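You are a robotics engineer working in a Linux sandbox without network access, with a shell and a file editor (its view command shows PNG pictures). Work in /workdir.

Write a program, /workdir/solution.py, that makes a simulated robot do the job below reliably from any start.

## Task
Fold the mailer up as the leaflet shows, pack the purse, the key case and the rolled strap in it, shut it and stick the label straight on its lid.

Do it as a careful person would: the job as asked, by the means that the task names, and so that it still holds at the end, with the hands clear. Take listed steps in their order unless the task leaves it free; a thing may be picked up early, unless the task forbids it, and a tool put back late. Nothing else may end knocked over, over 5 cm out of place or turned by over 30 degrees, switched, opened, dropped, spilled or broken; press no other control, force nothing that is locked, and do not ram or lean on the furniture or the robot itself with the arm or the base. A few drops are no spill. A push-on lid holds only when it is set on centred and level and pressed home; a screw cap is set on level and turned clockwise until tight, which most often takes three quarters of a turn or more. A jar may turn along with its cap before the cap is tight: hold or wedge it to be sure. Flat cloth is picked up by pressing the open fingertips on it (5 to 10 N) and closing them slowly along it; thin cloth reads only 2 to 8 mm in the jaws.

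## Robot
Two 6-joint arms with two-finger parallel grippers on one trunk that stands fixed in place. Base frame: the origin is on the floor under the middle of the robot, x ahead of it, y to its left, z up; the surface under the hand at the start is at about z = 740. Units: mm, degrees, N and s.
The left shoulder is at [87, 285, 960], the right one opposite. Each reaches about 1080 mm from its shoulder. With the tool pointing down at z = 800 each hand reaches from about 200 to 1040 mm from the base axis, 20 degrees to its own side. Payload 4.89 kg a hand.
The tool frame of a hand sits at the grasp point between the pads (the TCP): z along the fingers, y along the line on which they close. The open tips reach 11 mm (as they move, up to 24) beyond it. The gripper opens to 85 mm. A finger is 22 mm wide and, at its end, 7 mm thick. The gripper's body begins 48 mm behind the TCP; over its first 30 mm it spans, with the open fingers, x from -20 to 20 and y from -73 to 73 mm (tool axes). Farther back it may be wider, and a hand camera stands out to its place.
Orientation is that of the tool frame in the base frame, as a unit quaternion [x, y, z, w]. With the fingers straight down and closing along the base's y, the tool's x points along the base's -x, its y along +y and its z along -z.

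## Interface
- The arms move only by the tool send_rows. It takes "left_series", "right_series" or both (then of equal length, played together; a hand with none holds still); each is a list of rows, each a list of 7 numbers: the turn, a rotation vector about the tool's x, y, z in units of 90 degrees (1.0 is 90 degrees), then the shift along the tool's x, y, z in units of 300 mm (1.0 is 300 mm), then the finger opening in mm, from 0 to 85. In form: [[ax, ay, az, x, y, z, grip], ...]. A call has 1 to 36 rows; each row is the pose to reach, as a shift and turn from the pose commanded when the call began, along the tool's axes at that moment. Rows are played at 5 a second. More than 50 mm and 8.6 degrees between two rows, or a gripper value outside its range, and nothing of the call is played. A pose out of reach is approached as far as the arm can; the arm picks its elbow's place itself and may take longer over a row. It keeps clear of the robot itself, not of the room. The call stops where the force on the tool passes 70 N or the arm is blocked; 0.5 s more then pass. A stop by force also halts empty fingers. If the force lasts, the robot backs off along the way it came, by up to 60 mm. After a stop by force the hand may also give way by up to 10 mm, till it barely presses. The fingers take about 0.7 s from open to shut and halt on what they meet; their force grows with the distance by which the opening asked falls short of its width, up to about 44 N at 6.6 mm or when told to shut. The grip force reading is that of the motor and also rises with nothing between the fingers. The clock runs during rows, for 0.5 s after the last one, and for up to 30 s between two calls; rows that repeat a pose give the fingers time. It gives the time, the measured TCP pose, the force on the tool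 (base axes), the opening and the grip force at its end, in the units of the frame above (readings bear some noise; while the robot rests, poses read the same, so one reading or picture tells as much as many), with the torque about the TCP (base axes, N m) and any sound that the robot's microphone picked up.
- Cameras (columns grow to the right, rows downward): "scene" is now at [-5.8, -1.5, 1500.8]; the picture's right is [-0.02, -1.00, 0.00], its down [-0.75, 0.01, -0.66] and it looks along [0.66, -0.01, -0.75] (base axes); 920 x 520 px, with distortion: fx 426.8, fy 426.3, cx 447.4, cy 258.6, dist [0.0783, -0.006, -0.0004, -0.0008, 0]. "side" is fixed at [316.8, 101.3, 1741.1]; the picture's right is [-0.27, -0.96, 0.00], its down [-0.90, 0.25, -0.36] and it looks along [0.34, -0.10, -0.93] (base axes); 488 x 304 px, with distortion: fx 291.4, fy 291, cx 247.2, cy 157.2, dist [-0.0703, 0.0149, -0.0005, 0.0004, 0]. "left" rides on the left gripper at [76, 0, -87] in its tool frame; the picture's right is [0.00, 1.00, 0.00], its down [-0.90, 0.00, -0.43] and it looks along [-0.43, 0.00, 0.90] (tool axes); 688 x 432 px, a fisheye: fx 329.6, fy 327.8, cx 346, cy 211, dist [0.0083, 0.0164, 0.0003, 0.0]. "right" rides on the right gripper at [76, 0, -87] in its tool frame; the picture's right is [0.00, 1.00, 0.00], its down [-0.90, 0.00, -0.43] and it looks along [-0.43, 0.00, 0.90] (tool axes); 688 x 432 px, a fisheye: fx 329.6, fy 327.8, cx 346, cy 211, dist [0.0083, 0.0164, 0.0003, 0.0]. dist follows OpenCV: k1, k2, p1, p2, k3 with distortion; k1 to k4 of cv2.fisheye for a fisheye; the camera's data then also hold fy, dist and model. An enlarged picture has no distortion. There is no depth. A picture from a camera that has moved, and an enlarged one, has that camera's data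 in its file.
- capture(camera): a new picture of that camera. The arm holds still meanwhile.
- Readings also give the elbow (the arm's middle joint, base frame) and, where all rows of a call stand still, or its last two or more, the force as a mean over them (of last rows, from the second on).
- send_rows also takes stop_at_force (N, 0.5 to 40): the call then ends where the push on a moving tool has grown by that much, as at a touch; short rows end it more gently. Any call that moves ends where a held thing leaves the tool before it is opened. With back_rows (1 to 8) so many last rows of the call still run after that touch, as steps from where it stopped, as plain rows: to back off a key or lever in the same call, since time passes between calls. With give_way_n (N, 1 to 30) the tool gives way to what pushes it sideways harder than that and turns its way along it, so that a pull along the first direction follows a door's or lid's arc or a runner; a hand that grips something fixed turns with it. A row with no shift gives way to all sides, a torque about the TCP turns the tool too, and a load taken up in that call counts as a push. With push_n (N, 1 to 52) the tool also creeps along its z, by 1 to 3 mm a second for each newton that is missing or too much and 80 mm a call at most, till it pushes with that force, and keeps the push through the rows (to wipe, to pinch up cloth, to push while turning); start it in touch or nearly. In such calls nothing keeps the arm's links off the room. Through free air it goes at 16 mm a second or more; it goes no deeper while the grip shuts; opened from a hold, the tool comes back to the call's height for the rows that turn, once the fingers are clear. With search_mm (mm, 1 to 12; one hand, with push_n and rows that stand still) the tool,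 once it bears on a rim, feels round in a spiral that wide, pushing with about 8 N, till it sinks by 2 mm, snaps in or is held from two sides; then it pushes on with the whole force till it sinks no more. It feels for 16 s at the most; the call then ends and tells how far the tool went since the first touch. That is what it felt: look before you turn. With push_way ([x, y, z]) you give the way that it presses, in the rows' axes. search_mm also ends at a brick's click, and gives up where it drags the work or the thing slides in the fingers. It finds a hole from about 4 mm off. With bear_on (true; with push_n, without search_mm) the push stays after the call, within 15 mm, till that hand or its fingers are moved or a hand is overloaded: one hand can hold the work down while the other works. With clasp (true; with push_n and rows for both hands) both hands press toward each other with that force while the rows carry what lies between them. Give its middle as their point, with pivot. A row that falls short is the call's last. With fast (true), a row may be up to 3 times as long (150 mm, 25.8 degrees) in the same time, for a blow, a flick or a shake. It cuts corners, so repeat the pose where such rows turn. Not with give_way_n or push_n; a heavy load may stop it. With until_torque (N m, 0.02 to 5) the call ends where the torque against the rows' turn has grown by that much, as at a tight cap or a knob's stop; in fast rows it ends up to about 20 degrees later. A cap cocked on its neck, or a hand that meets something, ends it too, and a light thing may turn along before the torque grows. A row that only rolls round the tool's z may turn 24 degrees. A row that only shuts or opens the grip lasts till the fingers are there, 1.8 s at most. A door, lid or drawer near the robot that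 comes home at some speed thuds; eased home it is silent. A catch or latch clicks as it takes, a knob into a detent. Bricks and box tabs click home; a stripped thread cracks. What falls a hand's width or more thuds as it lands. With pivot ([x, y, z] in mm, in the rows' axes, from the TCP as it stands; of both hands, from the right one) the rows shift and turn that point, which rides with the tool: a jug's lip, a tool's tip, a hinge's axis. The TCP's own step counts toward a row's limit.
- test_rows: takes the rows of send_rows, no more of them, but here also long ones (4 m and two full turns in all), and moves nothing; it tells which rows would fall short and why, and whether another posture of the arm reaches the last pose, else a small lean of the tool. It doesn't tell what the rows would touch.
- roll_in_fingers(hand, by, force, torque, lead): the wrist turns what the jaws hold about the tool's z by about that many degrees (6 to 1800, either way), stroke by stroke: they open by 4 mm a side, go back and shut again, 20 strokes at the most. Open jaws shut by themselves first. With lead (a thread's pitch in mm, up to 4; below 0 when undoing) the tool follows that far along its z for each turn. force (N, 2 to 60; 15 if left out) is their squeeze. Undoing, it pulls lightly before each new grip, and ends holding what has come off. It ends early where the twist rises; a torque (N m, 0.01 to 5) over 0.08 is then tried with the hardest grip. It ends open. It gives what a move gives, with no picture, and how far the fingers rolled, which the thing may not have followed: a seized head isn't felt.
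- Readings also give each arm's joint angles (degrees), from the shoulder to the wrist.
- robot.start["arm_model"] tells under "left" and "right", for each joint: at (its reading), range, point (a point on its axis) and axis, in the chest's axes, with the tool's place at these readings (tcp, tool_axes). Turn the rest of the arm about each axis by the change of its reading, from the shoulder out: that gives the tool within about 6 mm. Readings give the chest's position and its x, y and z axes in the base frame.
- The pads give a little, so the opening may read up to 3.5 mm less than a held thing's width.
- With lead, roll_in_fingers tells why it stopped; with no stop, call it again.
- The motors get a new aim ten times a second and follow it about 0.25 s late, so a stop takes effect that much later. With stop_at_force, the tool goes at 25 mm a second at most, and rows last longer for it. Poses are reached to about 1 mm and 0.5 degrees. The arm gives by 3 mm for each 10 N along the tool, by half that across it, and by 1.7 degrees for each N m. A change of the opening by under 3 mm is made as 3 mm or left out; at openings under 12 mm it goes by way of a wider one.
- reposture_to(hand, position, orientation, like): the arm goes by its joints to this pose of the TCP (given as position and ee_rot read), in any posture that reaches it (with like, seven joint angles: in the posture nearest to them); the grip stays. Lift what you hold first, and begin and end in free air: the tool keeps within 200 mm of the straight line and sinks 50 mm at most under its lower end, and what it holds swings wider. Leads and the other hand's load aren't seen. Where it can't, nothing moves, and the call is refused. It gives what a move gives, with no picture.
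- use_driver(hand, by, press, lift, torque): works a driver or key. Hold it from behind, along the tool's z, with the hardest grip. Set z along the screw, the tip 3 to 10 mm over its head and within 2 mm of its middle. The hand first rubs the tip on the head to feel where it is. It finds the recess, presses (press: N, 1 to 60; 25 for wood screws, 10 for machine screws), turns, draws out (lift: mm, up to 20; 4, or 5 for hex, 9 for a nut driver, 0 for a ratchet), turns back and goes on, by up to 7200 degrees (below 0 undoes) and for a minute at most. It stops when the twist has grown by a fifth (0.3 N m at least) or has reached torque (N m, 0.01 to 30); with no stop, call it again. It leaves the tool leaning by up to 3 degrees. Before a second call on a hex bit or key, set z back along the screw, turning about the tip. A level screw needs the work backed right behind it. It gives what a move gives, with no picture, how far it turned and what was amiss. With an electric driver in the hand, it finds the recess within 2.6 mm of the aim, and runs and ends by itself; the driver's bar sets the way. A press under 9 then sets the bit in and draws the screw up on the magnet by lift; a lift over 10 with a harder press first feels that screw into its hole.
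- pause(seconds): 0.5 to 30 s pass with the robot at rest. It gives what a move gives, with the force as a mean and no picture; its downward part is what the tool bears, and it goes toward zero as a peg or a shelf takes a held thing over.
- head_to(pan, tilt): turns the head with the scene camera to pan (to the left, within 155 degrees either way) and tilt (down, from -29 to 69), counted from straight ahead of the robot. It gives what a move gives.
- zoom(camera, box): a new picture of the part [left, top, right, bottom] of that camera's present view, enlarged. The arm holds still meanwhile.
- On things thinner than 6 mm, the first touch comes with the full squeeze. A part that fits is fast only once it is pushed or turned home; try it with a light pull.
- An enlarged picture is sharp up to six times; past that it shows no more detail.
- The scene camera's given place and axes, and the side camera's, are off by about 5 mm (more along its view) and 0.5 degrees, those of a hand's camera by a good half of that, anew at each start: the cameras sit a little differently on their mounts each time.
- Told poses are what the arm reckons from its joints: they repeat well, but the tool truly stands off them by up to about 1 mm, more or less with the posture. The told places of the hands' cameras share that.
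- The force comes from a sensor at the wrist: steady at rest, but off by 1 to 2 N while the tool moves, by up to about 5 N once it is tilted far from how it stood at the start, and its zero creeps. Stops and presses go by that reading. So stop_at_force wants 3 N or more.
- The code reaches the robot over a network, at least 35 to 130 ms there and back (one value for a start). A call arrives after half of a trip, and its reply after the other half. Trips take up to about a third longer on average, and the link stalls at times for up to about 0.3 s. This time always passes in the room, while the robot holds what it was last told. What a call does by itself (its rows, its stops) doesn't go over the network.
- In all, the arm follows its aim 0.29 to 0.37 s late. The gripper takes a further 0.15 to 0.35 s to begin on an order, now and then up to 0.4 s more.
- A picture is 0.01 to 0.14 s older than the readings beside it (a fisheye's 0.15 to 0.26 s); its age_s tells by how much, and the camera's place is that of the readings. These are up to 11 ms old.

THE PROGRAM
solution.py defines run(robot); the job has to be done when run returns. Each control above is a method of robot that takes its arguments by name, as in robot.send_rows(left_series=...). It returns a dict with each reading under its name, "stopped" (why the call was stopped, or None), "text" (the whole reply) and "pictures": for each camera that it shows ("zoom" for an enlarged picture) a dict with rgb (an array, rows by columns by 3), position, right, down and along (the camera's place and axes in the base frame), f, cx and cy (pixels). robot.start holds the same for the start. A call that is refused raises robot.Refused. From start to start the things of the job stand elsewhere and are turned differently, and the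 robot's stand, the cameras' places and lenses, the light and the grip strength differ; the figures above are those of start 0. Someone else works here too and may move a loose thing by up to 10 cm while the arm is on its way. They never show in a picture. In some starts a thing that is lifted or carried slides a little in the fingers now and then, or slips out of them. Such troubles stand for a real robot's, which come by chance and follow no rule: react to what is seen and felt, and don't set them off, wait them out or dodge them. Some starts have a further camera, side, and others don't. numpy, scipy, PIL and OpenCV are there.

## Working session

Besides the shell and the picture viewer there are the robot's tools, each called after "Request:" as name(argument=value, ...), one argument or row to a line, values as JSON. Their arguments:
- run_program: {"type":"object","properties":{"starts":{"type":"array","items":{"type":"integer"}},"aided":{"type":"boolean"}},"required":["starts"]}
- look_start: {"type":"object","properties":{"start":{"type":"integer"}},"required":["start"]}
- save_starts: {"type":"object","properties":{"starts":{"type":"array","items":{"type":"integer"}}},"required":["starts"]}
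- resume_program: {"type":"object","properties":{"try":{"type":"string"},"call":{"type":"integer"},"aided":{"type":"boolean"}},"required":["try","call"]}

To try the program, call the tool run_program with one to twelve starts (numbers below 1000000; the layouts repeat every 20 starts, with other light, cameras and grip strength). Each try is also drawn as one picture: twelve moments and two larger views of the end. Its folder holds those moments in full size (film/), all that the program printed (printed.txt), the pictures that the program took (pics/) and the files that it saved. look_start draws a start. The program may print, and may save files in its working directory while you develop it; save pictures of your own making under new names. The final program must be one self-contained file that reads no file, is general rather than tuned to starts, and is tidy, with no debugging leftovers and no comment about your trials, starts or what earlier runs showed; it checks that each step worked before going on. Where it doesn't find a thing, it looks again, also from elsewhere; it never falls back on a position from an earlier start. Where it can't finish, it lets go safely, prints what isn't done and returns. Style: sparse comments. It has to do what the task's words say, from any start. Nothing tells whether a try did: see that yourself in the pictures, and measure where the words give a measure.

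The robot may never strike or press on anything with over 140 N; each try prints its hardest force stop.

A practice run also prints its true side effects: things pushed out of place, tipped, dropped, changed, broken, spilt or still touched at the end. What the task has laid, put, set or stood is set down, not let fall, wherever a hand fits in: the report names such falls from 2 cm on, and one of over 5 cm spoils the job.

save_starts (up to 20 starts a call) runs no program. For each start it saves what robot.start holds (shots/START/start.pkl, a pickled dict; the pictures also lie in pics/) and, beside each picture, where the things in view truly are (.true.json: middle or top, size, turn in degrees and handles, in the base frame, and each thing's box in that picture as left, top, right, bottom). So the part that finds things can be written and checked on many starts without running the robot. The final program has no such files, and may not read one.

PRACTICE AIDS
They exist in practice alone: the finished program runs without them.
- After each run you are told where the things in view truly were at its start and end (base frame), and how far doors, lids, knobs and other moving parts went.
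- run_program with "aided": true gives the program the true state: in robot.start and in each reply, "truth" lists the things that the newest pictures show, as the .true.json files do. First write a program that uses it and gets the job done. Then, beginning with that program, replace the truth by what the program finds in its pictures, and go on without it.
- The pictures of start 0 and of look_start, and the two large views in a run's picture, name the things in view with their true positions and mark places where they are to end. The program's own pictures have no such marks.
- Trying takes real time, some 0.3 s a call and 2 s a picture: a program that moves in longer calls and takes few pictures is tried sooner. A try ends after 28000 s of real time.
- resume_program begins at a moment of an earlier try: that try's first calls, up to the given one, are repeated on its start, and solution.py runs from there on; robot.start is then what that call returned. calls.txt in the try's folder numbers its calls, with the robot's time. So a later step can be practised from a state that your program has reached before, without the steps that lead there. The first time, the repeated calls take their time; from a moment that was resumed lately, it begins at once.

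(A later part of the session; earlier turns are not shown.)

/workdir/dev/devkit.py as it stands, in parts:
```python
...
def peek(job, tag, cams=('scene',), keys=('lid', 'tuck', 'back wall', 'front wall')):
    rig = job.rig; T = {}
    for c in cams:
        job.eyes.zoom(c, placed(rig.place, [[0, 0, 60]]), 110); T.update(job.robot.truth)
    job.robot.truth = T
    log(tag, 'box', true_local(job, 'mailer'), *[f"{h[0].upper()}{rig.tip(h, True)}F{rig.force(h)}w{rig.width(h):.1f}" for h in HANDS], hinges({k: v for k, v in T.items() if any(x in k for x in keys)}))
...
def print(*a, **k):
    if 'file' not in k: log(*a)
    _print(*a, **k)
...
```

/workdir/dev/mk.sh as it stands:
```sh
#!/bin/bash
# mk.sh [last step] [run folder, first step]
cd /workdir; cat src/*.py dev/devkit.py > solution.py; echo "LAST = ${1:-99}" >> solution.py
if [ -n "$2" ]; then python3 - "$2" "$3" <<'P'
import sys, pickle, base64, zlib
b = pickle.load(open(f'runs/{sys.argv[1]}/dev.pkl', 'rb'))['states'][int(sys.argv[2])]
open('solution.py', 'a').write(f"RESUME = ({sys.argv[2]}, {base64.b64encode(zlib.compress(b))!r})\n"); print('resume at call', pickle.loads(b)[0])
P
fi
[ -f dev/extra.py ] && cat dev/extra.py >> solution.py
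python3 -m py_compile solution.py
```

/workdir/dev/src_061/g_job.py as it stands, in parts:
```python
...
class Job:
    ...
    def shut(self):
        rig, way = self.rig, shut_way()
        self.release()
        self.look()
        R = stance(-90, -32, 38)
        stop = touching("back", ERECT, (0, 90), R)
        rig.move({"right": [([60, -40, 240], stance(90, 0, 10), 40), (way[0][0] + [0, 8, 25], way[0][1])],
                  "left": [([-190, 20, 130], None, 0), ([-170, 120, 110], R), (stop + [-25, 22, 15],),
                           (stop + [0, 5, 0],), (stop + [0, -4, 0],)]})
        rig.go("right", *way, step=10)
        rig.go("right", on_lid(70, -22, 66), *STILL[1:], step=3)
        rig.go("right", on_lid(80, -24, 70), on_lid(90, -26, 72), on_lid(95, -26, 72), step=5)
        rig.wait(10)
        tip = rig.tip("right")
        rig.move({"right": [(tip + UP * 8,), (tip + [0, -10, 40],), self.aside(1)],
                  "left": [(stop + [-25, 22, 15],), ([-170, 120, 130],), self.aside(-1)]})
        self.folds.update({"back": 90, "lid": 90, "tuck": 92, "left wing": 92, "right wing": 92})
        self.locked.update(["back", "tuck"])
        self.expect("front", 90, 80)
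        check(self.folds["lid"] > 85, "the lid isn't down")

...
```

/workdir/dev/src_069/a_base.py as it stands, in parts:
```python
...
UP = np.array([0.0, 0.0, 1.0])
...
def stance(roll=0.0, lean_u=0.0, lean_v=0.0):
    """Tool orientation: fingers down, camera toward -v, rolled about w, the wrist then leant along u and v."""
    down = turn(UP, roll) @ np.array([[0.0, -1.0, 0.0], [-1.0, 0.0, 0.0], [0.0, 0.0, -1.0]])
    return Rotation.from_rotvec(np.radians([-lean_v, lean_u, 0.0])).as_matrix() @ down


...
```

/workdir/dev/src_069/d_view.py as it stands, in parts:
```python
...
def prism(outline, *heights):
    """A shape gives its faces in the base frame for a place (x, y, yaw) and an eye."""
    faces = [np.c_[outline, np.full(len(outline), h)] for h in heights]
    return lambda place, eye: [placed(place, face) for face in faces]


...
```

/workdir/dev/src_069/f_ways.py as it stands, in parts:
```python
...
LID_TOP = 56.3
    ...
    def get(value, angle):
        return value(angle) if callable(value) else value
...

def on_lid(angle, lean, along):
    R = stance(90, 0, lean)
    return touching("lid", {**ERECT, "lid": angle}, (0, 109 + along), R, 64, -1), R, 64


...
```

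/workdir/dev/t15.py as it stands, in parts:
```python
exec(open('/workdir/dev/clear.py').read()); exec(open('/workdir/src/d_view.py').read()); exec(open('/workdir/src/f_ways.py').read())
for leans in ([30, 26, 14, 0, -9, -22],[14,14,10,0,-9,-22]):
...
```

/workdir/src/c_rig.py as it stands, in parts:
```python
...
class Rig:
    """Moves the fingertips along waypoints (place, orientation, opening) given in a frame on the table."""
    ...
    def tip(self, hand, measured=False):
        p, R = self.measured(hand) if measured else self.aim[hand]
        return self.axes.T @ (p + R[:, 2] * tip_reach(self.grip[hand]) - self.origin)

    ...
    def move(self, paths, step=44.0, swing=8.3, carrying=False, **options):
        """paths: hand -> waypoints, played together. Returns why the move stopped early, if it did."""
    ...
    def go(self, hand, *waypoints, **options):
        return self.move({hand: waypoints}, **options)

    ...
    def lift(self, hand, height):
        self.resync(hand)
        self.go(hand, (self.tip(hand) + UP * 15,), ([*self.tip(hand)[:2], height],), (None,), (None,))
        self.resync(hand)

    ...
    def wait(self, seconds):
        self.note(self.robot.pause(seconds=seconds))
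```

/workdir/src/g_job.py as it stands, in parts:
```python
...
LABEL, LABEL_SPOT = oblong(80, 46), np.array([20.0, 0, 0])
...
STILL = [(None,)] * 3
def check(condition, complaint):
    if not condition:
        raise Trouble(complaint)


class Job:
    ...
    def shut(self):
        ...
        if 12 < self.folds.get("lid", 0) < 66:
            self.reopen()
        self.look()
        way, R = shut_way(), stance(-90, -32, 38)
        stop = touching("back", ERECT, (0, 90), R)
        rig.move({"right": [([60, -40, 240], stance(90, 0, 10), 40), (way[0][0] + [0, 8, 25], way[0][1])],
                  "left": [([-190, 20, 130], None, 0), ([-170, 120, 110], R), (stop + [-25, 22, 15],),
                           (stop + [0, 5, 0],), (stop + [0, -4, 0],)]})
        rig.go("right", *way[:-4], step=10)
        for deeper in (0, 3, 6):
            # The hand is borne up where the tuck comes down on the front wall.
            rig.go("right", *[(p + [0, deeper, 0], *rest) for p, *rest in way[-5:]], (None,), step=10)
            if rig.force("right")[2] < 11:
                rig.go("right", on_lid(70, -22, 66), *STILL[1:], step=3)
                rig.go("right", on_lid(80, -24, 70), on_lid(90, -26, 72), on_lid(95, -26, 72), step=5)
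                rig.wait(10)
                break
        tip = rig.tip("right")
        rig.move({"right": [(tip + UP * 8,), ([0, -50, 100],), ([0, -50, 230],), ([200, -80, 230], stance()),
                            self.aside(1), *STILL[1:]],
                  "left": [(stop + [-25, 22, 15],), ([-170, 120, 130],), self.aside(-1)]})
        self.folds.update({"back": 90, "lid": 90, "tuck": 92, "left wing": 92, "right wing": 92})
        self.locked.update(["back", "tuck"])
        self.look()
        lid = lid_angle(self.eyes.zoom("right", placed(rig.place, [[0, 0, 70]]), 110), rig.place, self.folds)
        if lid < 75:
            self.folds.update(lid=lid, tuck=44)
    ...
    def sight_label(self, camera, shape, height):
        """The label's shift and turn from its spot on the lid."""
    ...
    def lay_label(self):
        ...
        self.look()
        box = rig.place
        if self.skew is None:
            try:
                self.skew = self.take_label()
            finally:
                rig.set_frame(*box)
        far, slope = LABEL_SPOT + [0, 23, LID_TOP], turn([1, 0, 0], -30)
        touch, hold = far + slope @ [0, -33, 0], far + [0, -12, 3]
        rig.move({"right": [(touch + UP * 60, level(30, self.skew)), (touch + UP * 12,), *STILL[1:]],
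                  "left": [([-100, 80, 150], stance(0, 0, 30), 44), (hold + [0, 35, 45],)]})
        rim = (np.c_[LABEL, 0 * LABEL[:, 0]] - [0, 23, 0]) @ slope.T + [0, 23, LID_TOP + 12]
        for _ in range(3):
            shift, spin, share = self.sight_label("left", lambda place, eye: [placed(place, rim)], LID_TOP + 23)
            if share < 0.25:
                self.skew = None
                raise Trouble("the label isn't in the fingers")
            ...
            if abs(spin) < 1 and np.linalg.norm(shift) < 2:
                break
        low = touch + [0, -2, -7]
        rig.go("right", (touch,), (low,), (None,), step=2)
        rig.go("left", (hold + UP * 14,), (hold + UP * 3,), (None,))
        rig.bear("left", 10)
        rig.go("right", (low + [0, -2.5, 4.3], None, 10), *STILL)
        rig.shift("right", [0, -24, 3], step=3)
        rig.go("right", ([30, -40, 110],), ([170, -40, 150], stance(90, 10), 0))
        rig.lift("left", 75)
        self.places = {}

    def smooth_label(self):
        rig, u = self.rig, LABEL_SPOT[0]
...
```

View /workdir/pics/m.png

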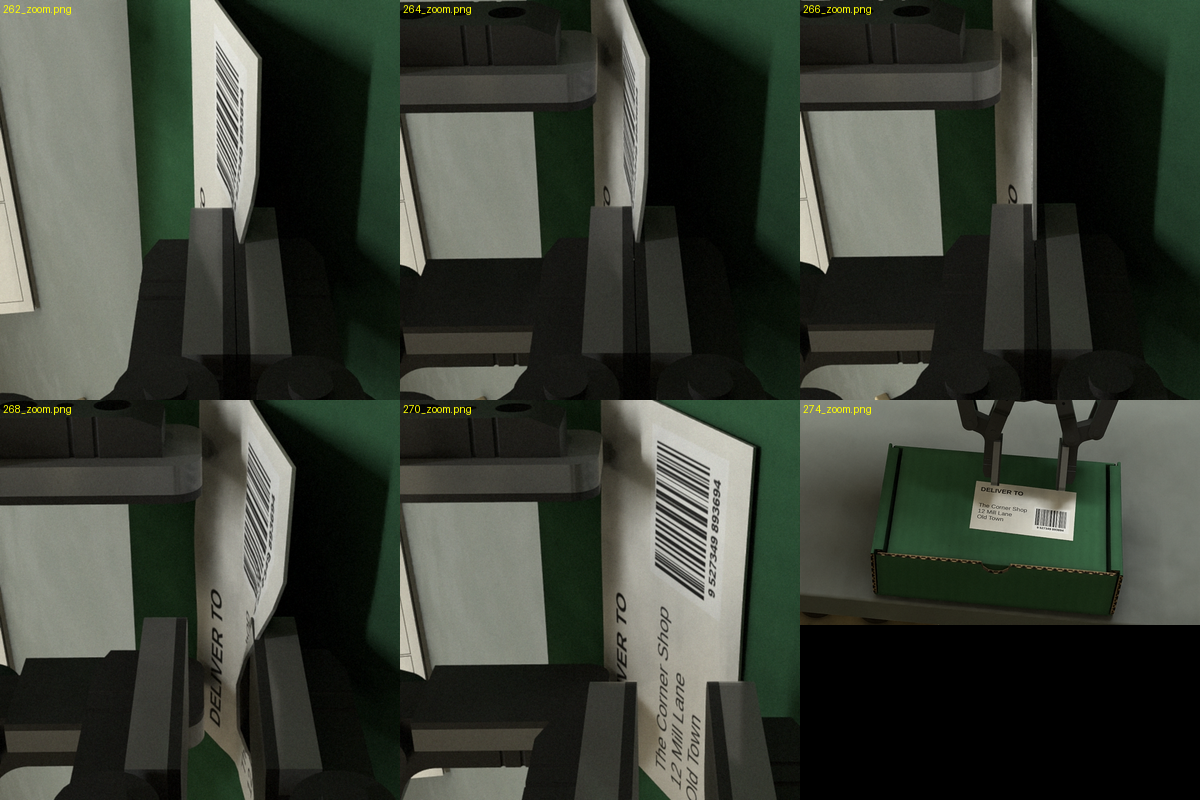

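```bash
cd /workdir && python3 - <<'E'
p='src/g_job.py'; s=open(p).read()
def rep(a,b):
    global s
    assert s.count(a)==1,(a,s.count(a)); s=s.replace(a,b)
rep('far + [0, -12, 3]','far + [0, -18, 3]')
rep('''        rig.go("right", ([30, -40, 110],), ([170, -40, 150], stance(90, 10), 0))
        rig.lift("left", 75)
        self.places = {}
''','''        rig.go("right", ([30, -40, 110],), ([170, -40, 150], stance(90, 10), 0))
        rig.lift("left", 110)
        self.places = {}
        check(self.sight_label("scene", prism(LABEL, LID_TOP), LID_TOP)[2] > 0.3, "the label hasn't stayed on the lid")
''')
open(p,'w').write(s)
E
cat > dev/extra.py <<'E'
_m2 = Rig.move; J = [None]
def move2(self, paths, **kw):
    if J[0] and list(paths) == ['right'] and kw.get('step') in (10, 3) and len(paths['right']) < 8:
        for w in paths['right']:
            if w[0] is not None: out = _m2(self, {'right': [w]}, **kw); peek(J[0], '  pk', ('scene', 'right'), ('lid', 'tuck', 'back wall'))
        return out
    return _m2(self, paths, **kw)
Rig.move = move2
_sh = Job.shut
def shut(self):
    J[0] = self
    try: _sh(self)
    finally: raise RuntimeError('enough')
Job.shut = shut
E
dev/mk.sh 20 076_start11018 20
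```

```text
resume at call 201
```

Request:
resume_program(
  try="076_start11018",
  call=201,
  aided=true,
)

```text
start 11018: the program ran to its end; ended at 550 s after 28 calls; force stops 0; side effects: none; picture: runs/078_start11018/film.png
truly, at the start (base frame, mm): mailer middle [597.0, 71.0, 741.0], turned -84.0 degrees; purse middle [822.0, 329.0, 758.0], turned 74.0 degrees; mailer inside top [601.0, 71.0, 743.0], turned -84.0 degrees; key case middle [743.0, 361.0, 758.0], turned 63.0 degrees; rolled strap middle [665.0, 393.0, 759.0], turned -112.0 degrees; label middle [627.0, -300.0, 815.0], turned -91.0 degrees; mailer right inner wall middle [616.0, -110.0, 741.0], turned to 0.0 degrees (shut 90.0, open 0.0); mailer right wall top middle [613.0, -80.0, 741.0], turned to 0.0 degrees (shut 90.0, open 0.0); mailer right outer wall middle [610.0, -49.0, 741.0], turned to -0.0 degrees (shut 90.0, open 0.0); mailer right back ear middle [688.0, -33.0, 741.0], turned to 0.0 degrees (shut 90.0, open 0.0); mailer right front ear middle [529.0, -50.0, 741.0], turned to -0.0 degrees (shut 90.0, open 0.0); mailer left inner wall middle [577.0, 252.0, 741.0], turned to 0.0 degrees (shut 90.0, open 0.0); label feeder middle [687.0, -302.0, 777.0], turned -91.0 degrees; order board middle [743.0, 361.0, 744.0], turned 68.0 degrees; mailer left wall top middle [581.0, 222.0, 741.0], turned to 0.0 degrees (shut 90.0, open 0.0); mailer right lid wing middle [769.0, -13.0, 741.0], turned to 0.0 degrees (shut 90.0, open 0.0)
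truly, at the end (base frame, mm): mailer middle [499.0, 6.0, 741.0], turned -89.0 degrees; purse middle [486.0, 44.0, 752.0], turned 1.0 degrees; mailer inside top [503.0, 6.0, 743.0], turned -89.0 degrees; key case middle [534.0, 7.0, 752.0], turned 91.0 degrees; rolled strap middle [485.0, -30.0, 753.0], turned -111.0 degrees; label middle [627.0, -300.0, 815.0], turned -91.0 degrees; mailer right wall top middle [501.0, -84.0, 797.0], turned to 90.0 degrees (shut 90.0, open 0.0); mailer left wall top middle [498.0, 96.0, 797.0], turned to 86.4 degrees (shut 90.0, open 0.0); mailer right front ear middle [470.0, -85.0, 768.0], turned to 89.5 degrees (shut 90.0, open 0.0); mailer left front ear middle [467.0, 95.0, 768.0], turned to 89.5 degrees (shut 90.0, open 0.0); mailer right outer wall middle [501.0, -88.0, 769.0], turned to 89.5 degrees (shut 90.0, open 0.0); mailer left outer wall middle [498.0, 99.0, 769.0], turned to 89.5 degrees (shut 90.0, open 0.0); mailer right inner wall middle [501.0, -81.0, 770.0], turned to 89.2 degrees (shut 90.0, open 0.0); mailer left inner wall middle [498.0, 92.0, 770.0], turned to 92.9 degrees (shut 90.0, open 0.0); mailer right lid wing middle [501.0, -74.0, 774.0], turned to 96.0 degrees (shut 90.0, open 0.0); mailer left lid wing middle [499.0, 87.0, 774.0], turned to 93.0 degrees (shut 90.0, open 0.0)
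truly, parts that move: mailer right inner wall turns from 90 (shut) to 0 (open) degrees: 0 at the start, -0.1 to 109.6 on the way, 89.2 at the end; mailer right wall top turns from 90 (shut) to 0 (open) degrees: 0 at the start, 0 to 90.9 on the way, 90 at the end; mailer right outer wall turns from 90 (shut) to 0 (open) degrees: -0 at the start, -0 to 90.4 on the way, 89.5 at the end; mailer right back ear turns from 90 (shut) to 0 (open) degrees: 0 at the start, -32.9 to 90 on the way, 89.5 at the end; mailer right front ear turns from 90 (shut) to 0 (open) degrees: -0 at the start, -20.9 to 90 on the way, 89.5 at the end; mailer left inner wall turns from 90 (shut) to 0 (open) degrees: 0 at the start, 0 to 110.2 on the way, 92.9 at the end; mailer left wall top turns from 90 (shut) to 0 (open) degrees: 0 at the start, -0.6 to 87.1 on the way, 86.4 at the end; mailer right lid wing turns from 90 (shut) to 0 (open) degrees: 0 at the start, 0 to 165.9 on the way, 96 at the end
```

```bash
cd /workdir; grep -E "pk|angle" runs/078_start11018/log.txt | sed 's/  */ /g' | cut -c1-190
```

```text
 pk box [1.6 0.9 1. 0.5 0. ] L[-0.5 60.7 37. ]F[ 1.9 6.2 -2. ]w0.0 R[ 0.4 -13.5 98.3]F[ 0.2 -5.9 4.7]w40.9 bw=91 llw=93 lid=52 rlw=96 tf=122
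 pk box [ 1.6 -0.1 1. 0.5 0. ] L[-0.5 60.4 37.2]F[ 1.2 5. -1.2]w0.0 R[ 0.6 -14.3 92.6]F[-0.1 -3.2 2.8]w40.3 bw=91 llw=93 lid=49 rlw=96 tf=120
 pk box [ 1.6 -0.1 1. 0.5 0. ] L[-0.6 60.3 37.2]F[ 1.7 4.4 -0.4]w0.0 R[ 0.4 -16.5 86.5]F[-0.6 -3.2 3.6]w40.9 bw=91 llw=93 lid=54 rlw=96 tf=121
 pk box [ 1.6 -0.1 1. 0.5 0. ] L[-0.5 60.2 37.3]F[ 1.4 4.1 -0.3]w0.0 R[ 0.4 -19.2 80.5]F[ 1. -2.2 5. ]w41.2 bw=91 llw=93 lid=58 rlw=96 tf=120
 pk box [ 1.6 -1.1 1. 0.5 0. ] L[-0.2 59.2 36.7]F[ 1.7 2.2 -1.3]w0.0 R[ 0.3 -22.6 73.4]F[-2.2 -1. 4. ]w41.6 bw=91 llw=93 lid=64 rlw=96 tf=119
 pk box [ 1.6 -6.1 1. 0.5 0. ] L[-0.2 59.2 36.7]F[ 1.8 1.5 -1. ]w0.0 R[ 0.7 -39.1 70.3]F[0.3 0.2 3.3]w64.8 bw=91 llw=93 lid=63 rlw=96 tf=104
 angle lid 90
```

```bash
cd /workdir && python3 - <<'E'
p='src/g_job.py'; s=open(p).read()
def rep(a,b):
    global s
    assert s.count(a)==1,(a,s.count(a)); s=s.replace(a,b)
old=s[s.index('        rig.go("right", *way[:-4], step=10)'):s.index('        tip = rig.tip("right")\n        rig.move({"right": [(tip + UP * 8,)')]
rep(old,'''        rig.go("right", *way, step=10)
        rig.go("right", on_lid(76, -15, 64, 40), on_lid(82, -8, 66, 40), step=4)
        rig.go("right", on_lid(82, -10, 68, 64), *STILL[1:], on_lid(90, -14, 72, 64), on_lid(95, -14, 72, 64), step=4)
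        rig.wait(10)
''')
open(p,'w').write(s)
p='src/f_ways.py'; s=open(p).read()
rep('def on_lid(angle, lean, along):','def on_lid(angle, lean, along, grip):')
rep('R, 64, -1), R, 64','R, grip, -1), R, grip')
open(p,'w').write(s)
E
python3 - <<'E'
exec(open('/workdir/dev/env.py').read())
for a in ((76,-15,64,40),(82,-8,66,40),(82,-10,68,64),(90,-14,72,64),(95,-14,72,64)):
    p,R,g=on_lid(*a); print(a,p[1:],*[(p+R[:,1]*s*g/2)[1:] for s in (1,-1)])
E
sed -i 's/in (10, 3) and/in (4,) and/' dev/extra.py; dev/mk.sh 20 076_start11018 20
```

```text
(76, -15, 64, 40) [-29.8  68.9] [-49.1  63.8] [-10.5  74.1]
(82, -8, 66, 40) [-34.   64.8] [-53.8  62. ] [-14.2  67.6]
(82, -10, 68, 64) [-47.7  62.3] [-79.2  56.8] [-16.1  67.9]
(90, -14, 72, 64) [-52.2  50.3] [-83.2  42.5] [-21.1  58. ]
(95, -14, 72, 64) [-52.1  43.7] [-83.1  36. ] [-21.   51.4]
resume at call 201
```

Request:
resume_program(
  try="076_start11018",
  call=201,
  aided=true,
)

```text
start 11018: the program ran to its end; ended at 547 s after 24 calls; force stops 0; side effects: none; picture: runs/079_start11018/film.png
truly, at the start (base frame, mm): mailer middle [597.0, 71.0, 741.0], turned -84.0 degrees; purse middle [822.0, 329.0, 758.0], turned 74.0 degrees; mailer inside top [601.0, 71.0, 743.0], turned -84.0 degrees; key case middle [743.0, 361.0, 758.0], turned 63.0 degrees; rolled strap middle [665.0, 393.0, 759.0], turned -112.0 degrees; label middle [627.0, -300.0, 815.0], turned -91.0 degrees; mailer right inner wall middle [616.0, -110.0, 741.0], turned to 0.0 degrees (shut 90.0, open 0.0); mailer right wall top middle [613.0, -80.0, 741.0], turned to 0.0 degrees (shut 90.0, open 0.0); mailer right outer wall middle [610.0, -49.0, 741.0], turned to -0.0 degrees (shut 90.0, open 0.0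); mailer right back ear middle [688.0, -33.0, 741.0], turned to 0.0 degrees (shut 90.0, open 0.0); mailer right front ear middle [529.0, -50.0, 741.0], turned to -0.0 degrees (shut 90.0, open 0.0); mailer left inner wall middle [577.0, 252.0, 741.0], turned to 0.0 degrees (shut 90.0, open 0.0); label feeder middle [687.0, -302.0, 777.0], turned -91.0 degrees; order board middle [743.0, 361.0, 744.0], turned 68.0 degrees; mailer left wall top middle [581.0, 222.0, 741.0], turned to 0.0 degrees (shut 90.0, open 0.0); mailer right lid wing middle [769.0, -13.0, 741.0], turned to 0.0 degrees (shut 90.0, open 0.0)
truly, at the end (base frame, mm): mailer middle [500.0, 6.0, 741.0], turned -89.0 degrees; purse middle [485.0, 44.0, 752.0], turned 0.0 degrees; mailer inside top [504.0, 6.0, 743.0], turned -89.0 degrees; key case middle [535.0, 7.0, 752.0], turned 91.0 degrees; rolled strap middle [485.0, -29.0, 753.0], turned -112.0 degrees; label middle [627.0, -300.0, 815.0], turned -91.0 degrees; mailer right wall top middle [501.0, -84.0, 797.0], turned to 90.0 degrees (shut 90.0, open 0.0); mailer left wall top middle [499.0, 97.0, 797.0], turned to 86.4 degrees (shut 90.0, open 0.0); mailer right front ear middle [470.0, -84.0, 768.0], turned to 89.5 degrees (shut 90.0, open 0.0); mailer left front ear middle [469.0, 96.0, 768.0], turned to 89.5 degrees (shut 90.0, open 0.0); mailer right outer wall middle [501.0, -87.0, 769.0], turned to 89.5 degrees (shut 90.0, open 0.0); mailer left outer wall middle [499.0, 100.0, 769.0], turned to 89.5 degrees (shut 90.0, open 0.0); mailer right inner wall middle [501.0, -80.0, 770.0], turned to 89.3 degrees (shut 90.0, open 0.0); mailer left inner wall middle [499.0, 93.0, 770.0], turned to 92.9 degrees (shut 90.0, open 0.0); mailer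 right lid wing middle [501.0, -73.0, 774.0], turned to 96.0 degrees (shut 90.0, open 0.0); mailer left lid wing middle [500.0, 87.0, 774.0], turned to 93.0 degrees (shut 90.0, open 0.0)
truly, parts that move: mailer right inner wall turns from 90 (shut) to 0 (open) degrees: 0 at the start, 0 to 89.3 on the way, 89.3 at the end; mailer right wall top turns from 90 (shut) to 0 (open) degrees: 0 at the start, 0 to 90.1 on the way, 90 at the end; mailer right outer wall turns from 90 (shut) to 0 (open) degrees: -0 at the start, -0 to 89.5 on the way, 89.5 at the end; mailer right back ear turns from 90 (shut) to 0 (open) degrees: 0 at the start, 0 to 0 on the way, 0 at the end; mailer right front ear turns from 90 (shut) to 0 (open) degrees: -0 at the start, -0 to 89.5 on the way, 89.5 at the end; mailer left inner wall turns from 90 (shut) to 0 (open) degrees: 0 at the start, 0 to 92.9 on the way, 92.9 at the end; mailer left wall top turns from 90 (shut) to 0 (open) degrees: 0 at the start, 0 to 86.4 on the way, 86.4 at the end; mailer right lid wing turns from 90 (shut) to 0 (open) degrees: 0 at the start, 0 to 96.1 on the way, 96 at the end
```

```bash
cd /workdir; grep -E "pk|angle|look|>" runs/079_start11018/log.txt | sed 's/  */ /g' | cut -c1-170
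```

```text
 look#203 shut [510. 7.6 -89.5] err[-1.6 2. 0.5] sh0.79 b~87 t~46 | lfe=90 liw=93 llw=93 low=90 lwt=86 rfe=90 riw=89 rlw=96 row=90 rwt=90
 pk box [ 0.6 -3. 1. 0.5 0. ] L[-0.2 59.3 36.7]F[ 1.5 1.6 -1.6]w0.0 R[ -0.7 -28.8 70.3]F[-0.3 1.3 3.6]w42.5 bw=91 llw=93 lid=70 rlw=96 tf=112
 pk box [ 0.6 -4. 1. -0.5 0. ] L[-0.3 59.4 36.7]F[ 1.6 1.4 -1.3]w0.0 R[ -0.8 -33.4 66.4]F[-2.2 0.8 5.3]w42.5 bw=91 llw=93 lid=76 rlw=96 tf=102
 pk box [ 0.6 -6. 1. 0.5 0. ] L[-0.3 59.4 36.7]F[ 1.7 1.5 -1.3]w0.0 R[ -0.2 -47.1 62.5]F[-0.2 0.5 1.7]w64.4 bw=91 llw=93 lid=78 rlw=96 tf=100
 pk box [ 1.5 -10. 1. 0.5 0. ] L[-0.3 59.3 36.7]F[ 1.6 1.7 -1.5]w0.0 R[ -0.2 -51.7 50.5]F[-0.4 0.9 3.7]w64.8 bw=91 llw=93 lid=87 rlw=96 tf=92
 pk box [ 1.5 -10. 1. 0.5 0. ] L[-0.2 59.3 36.7]F[ 1.6 1.3 -1.4]w0.0 R[ -0.2 -51.7 45.6]F[ 0.6 -0.8 6.3]w64.8 bw=91 llw=93 lid=91 rlw=96 tf=88
 look#223 shut [501.7 6.5 -89.6] err[-0.5 1.7 -0.6] sh0.66 | lfe=90 liw=93 llw=93 low=90 lwt=86 rfe=90 riw=89 rlw=96 row=90 rwt=90
 angle lid 90
```

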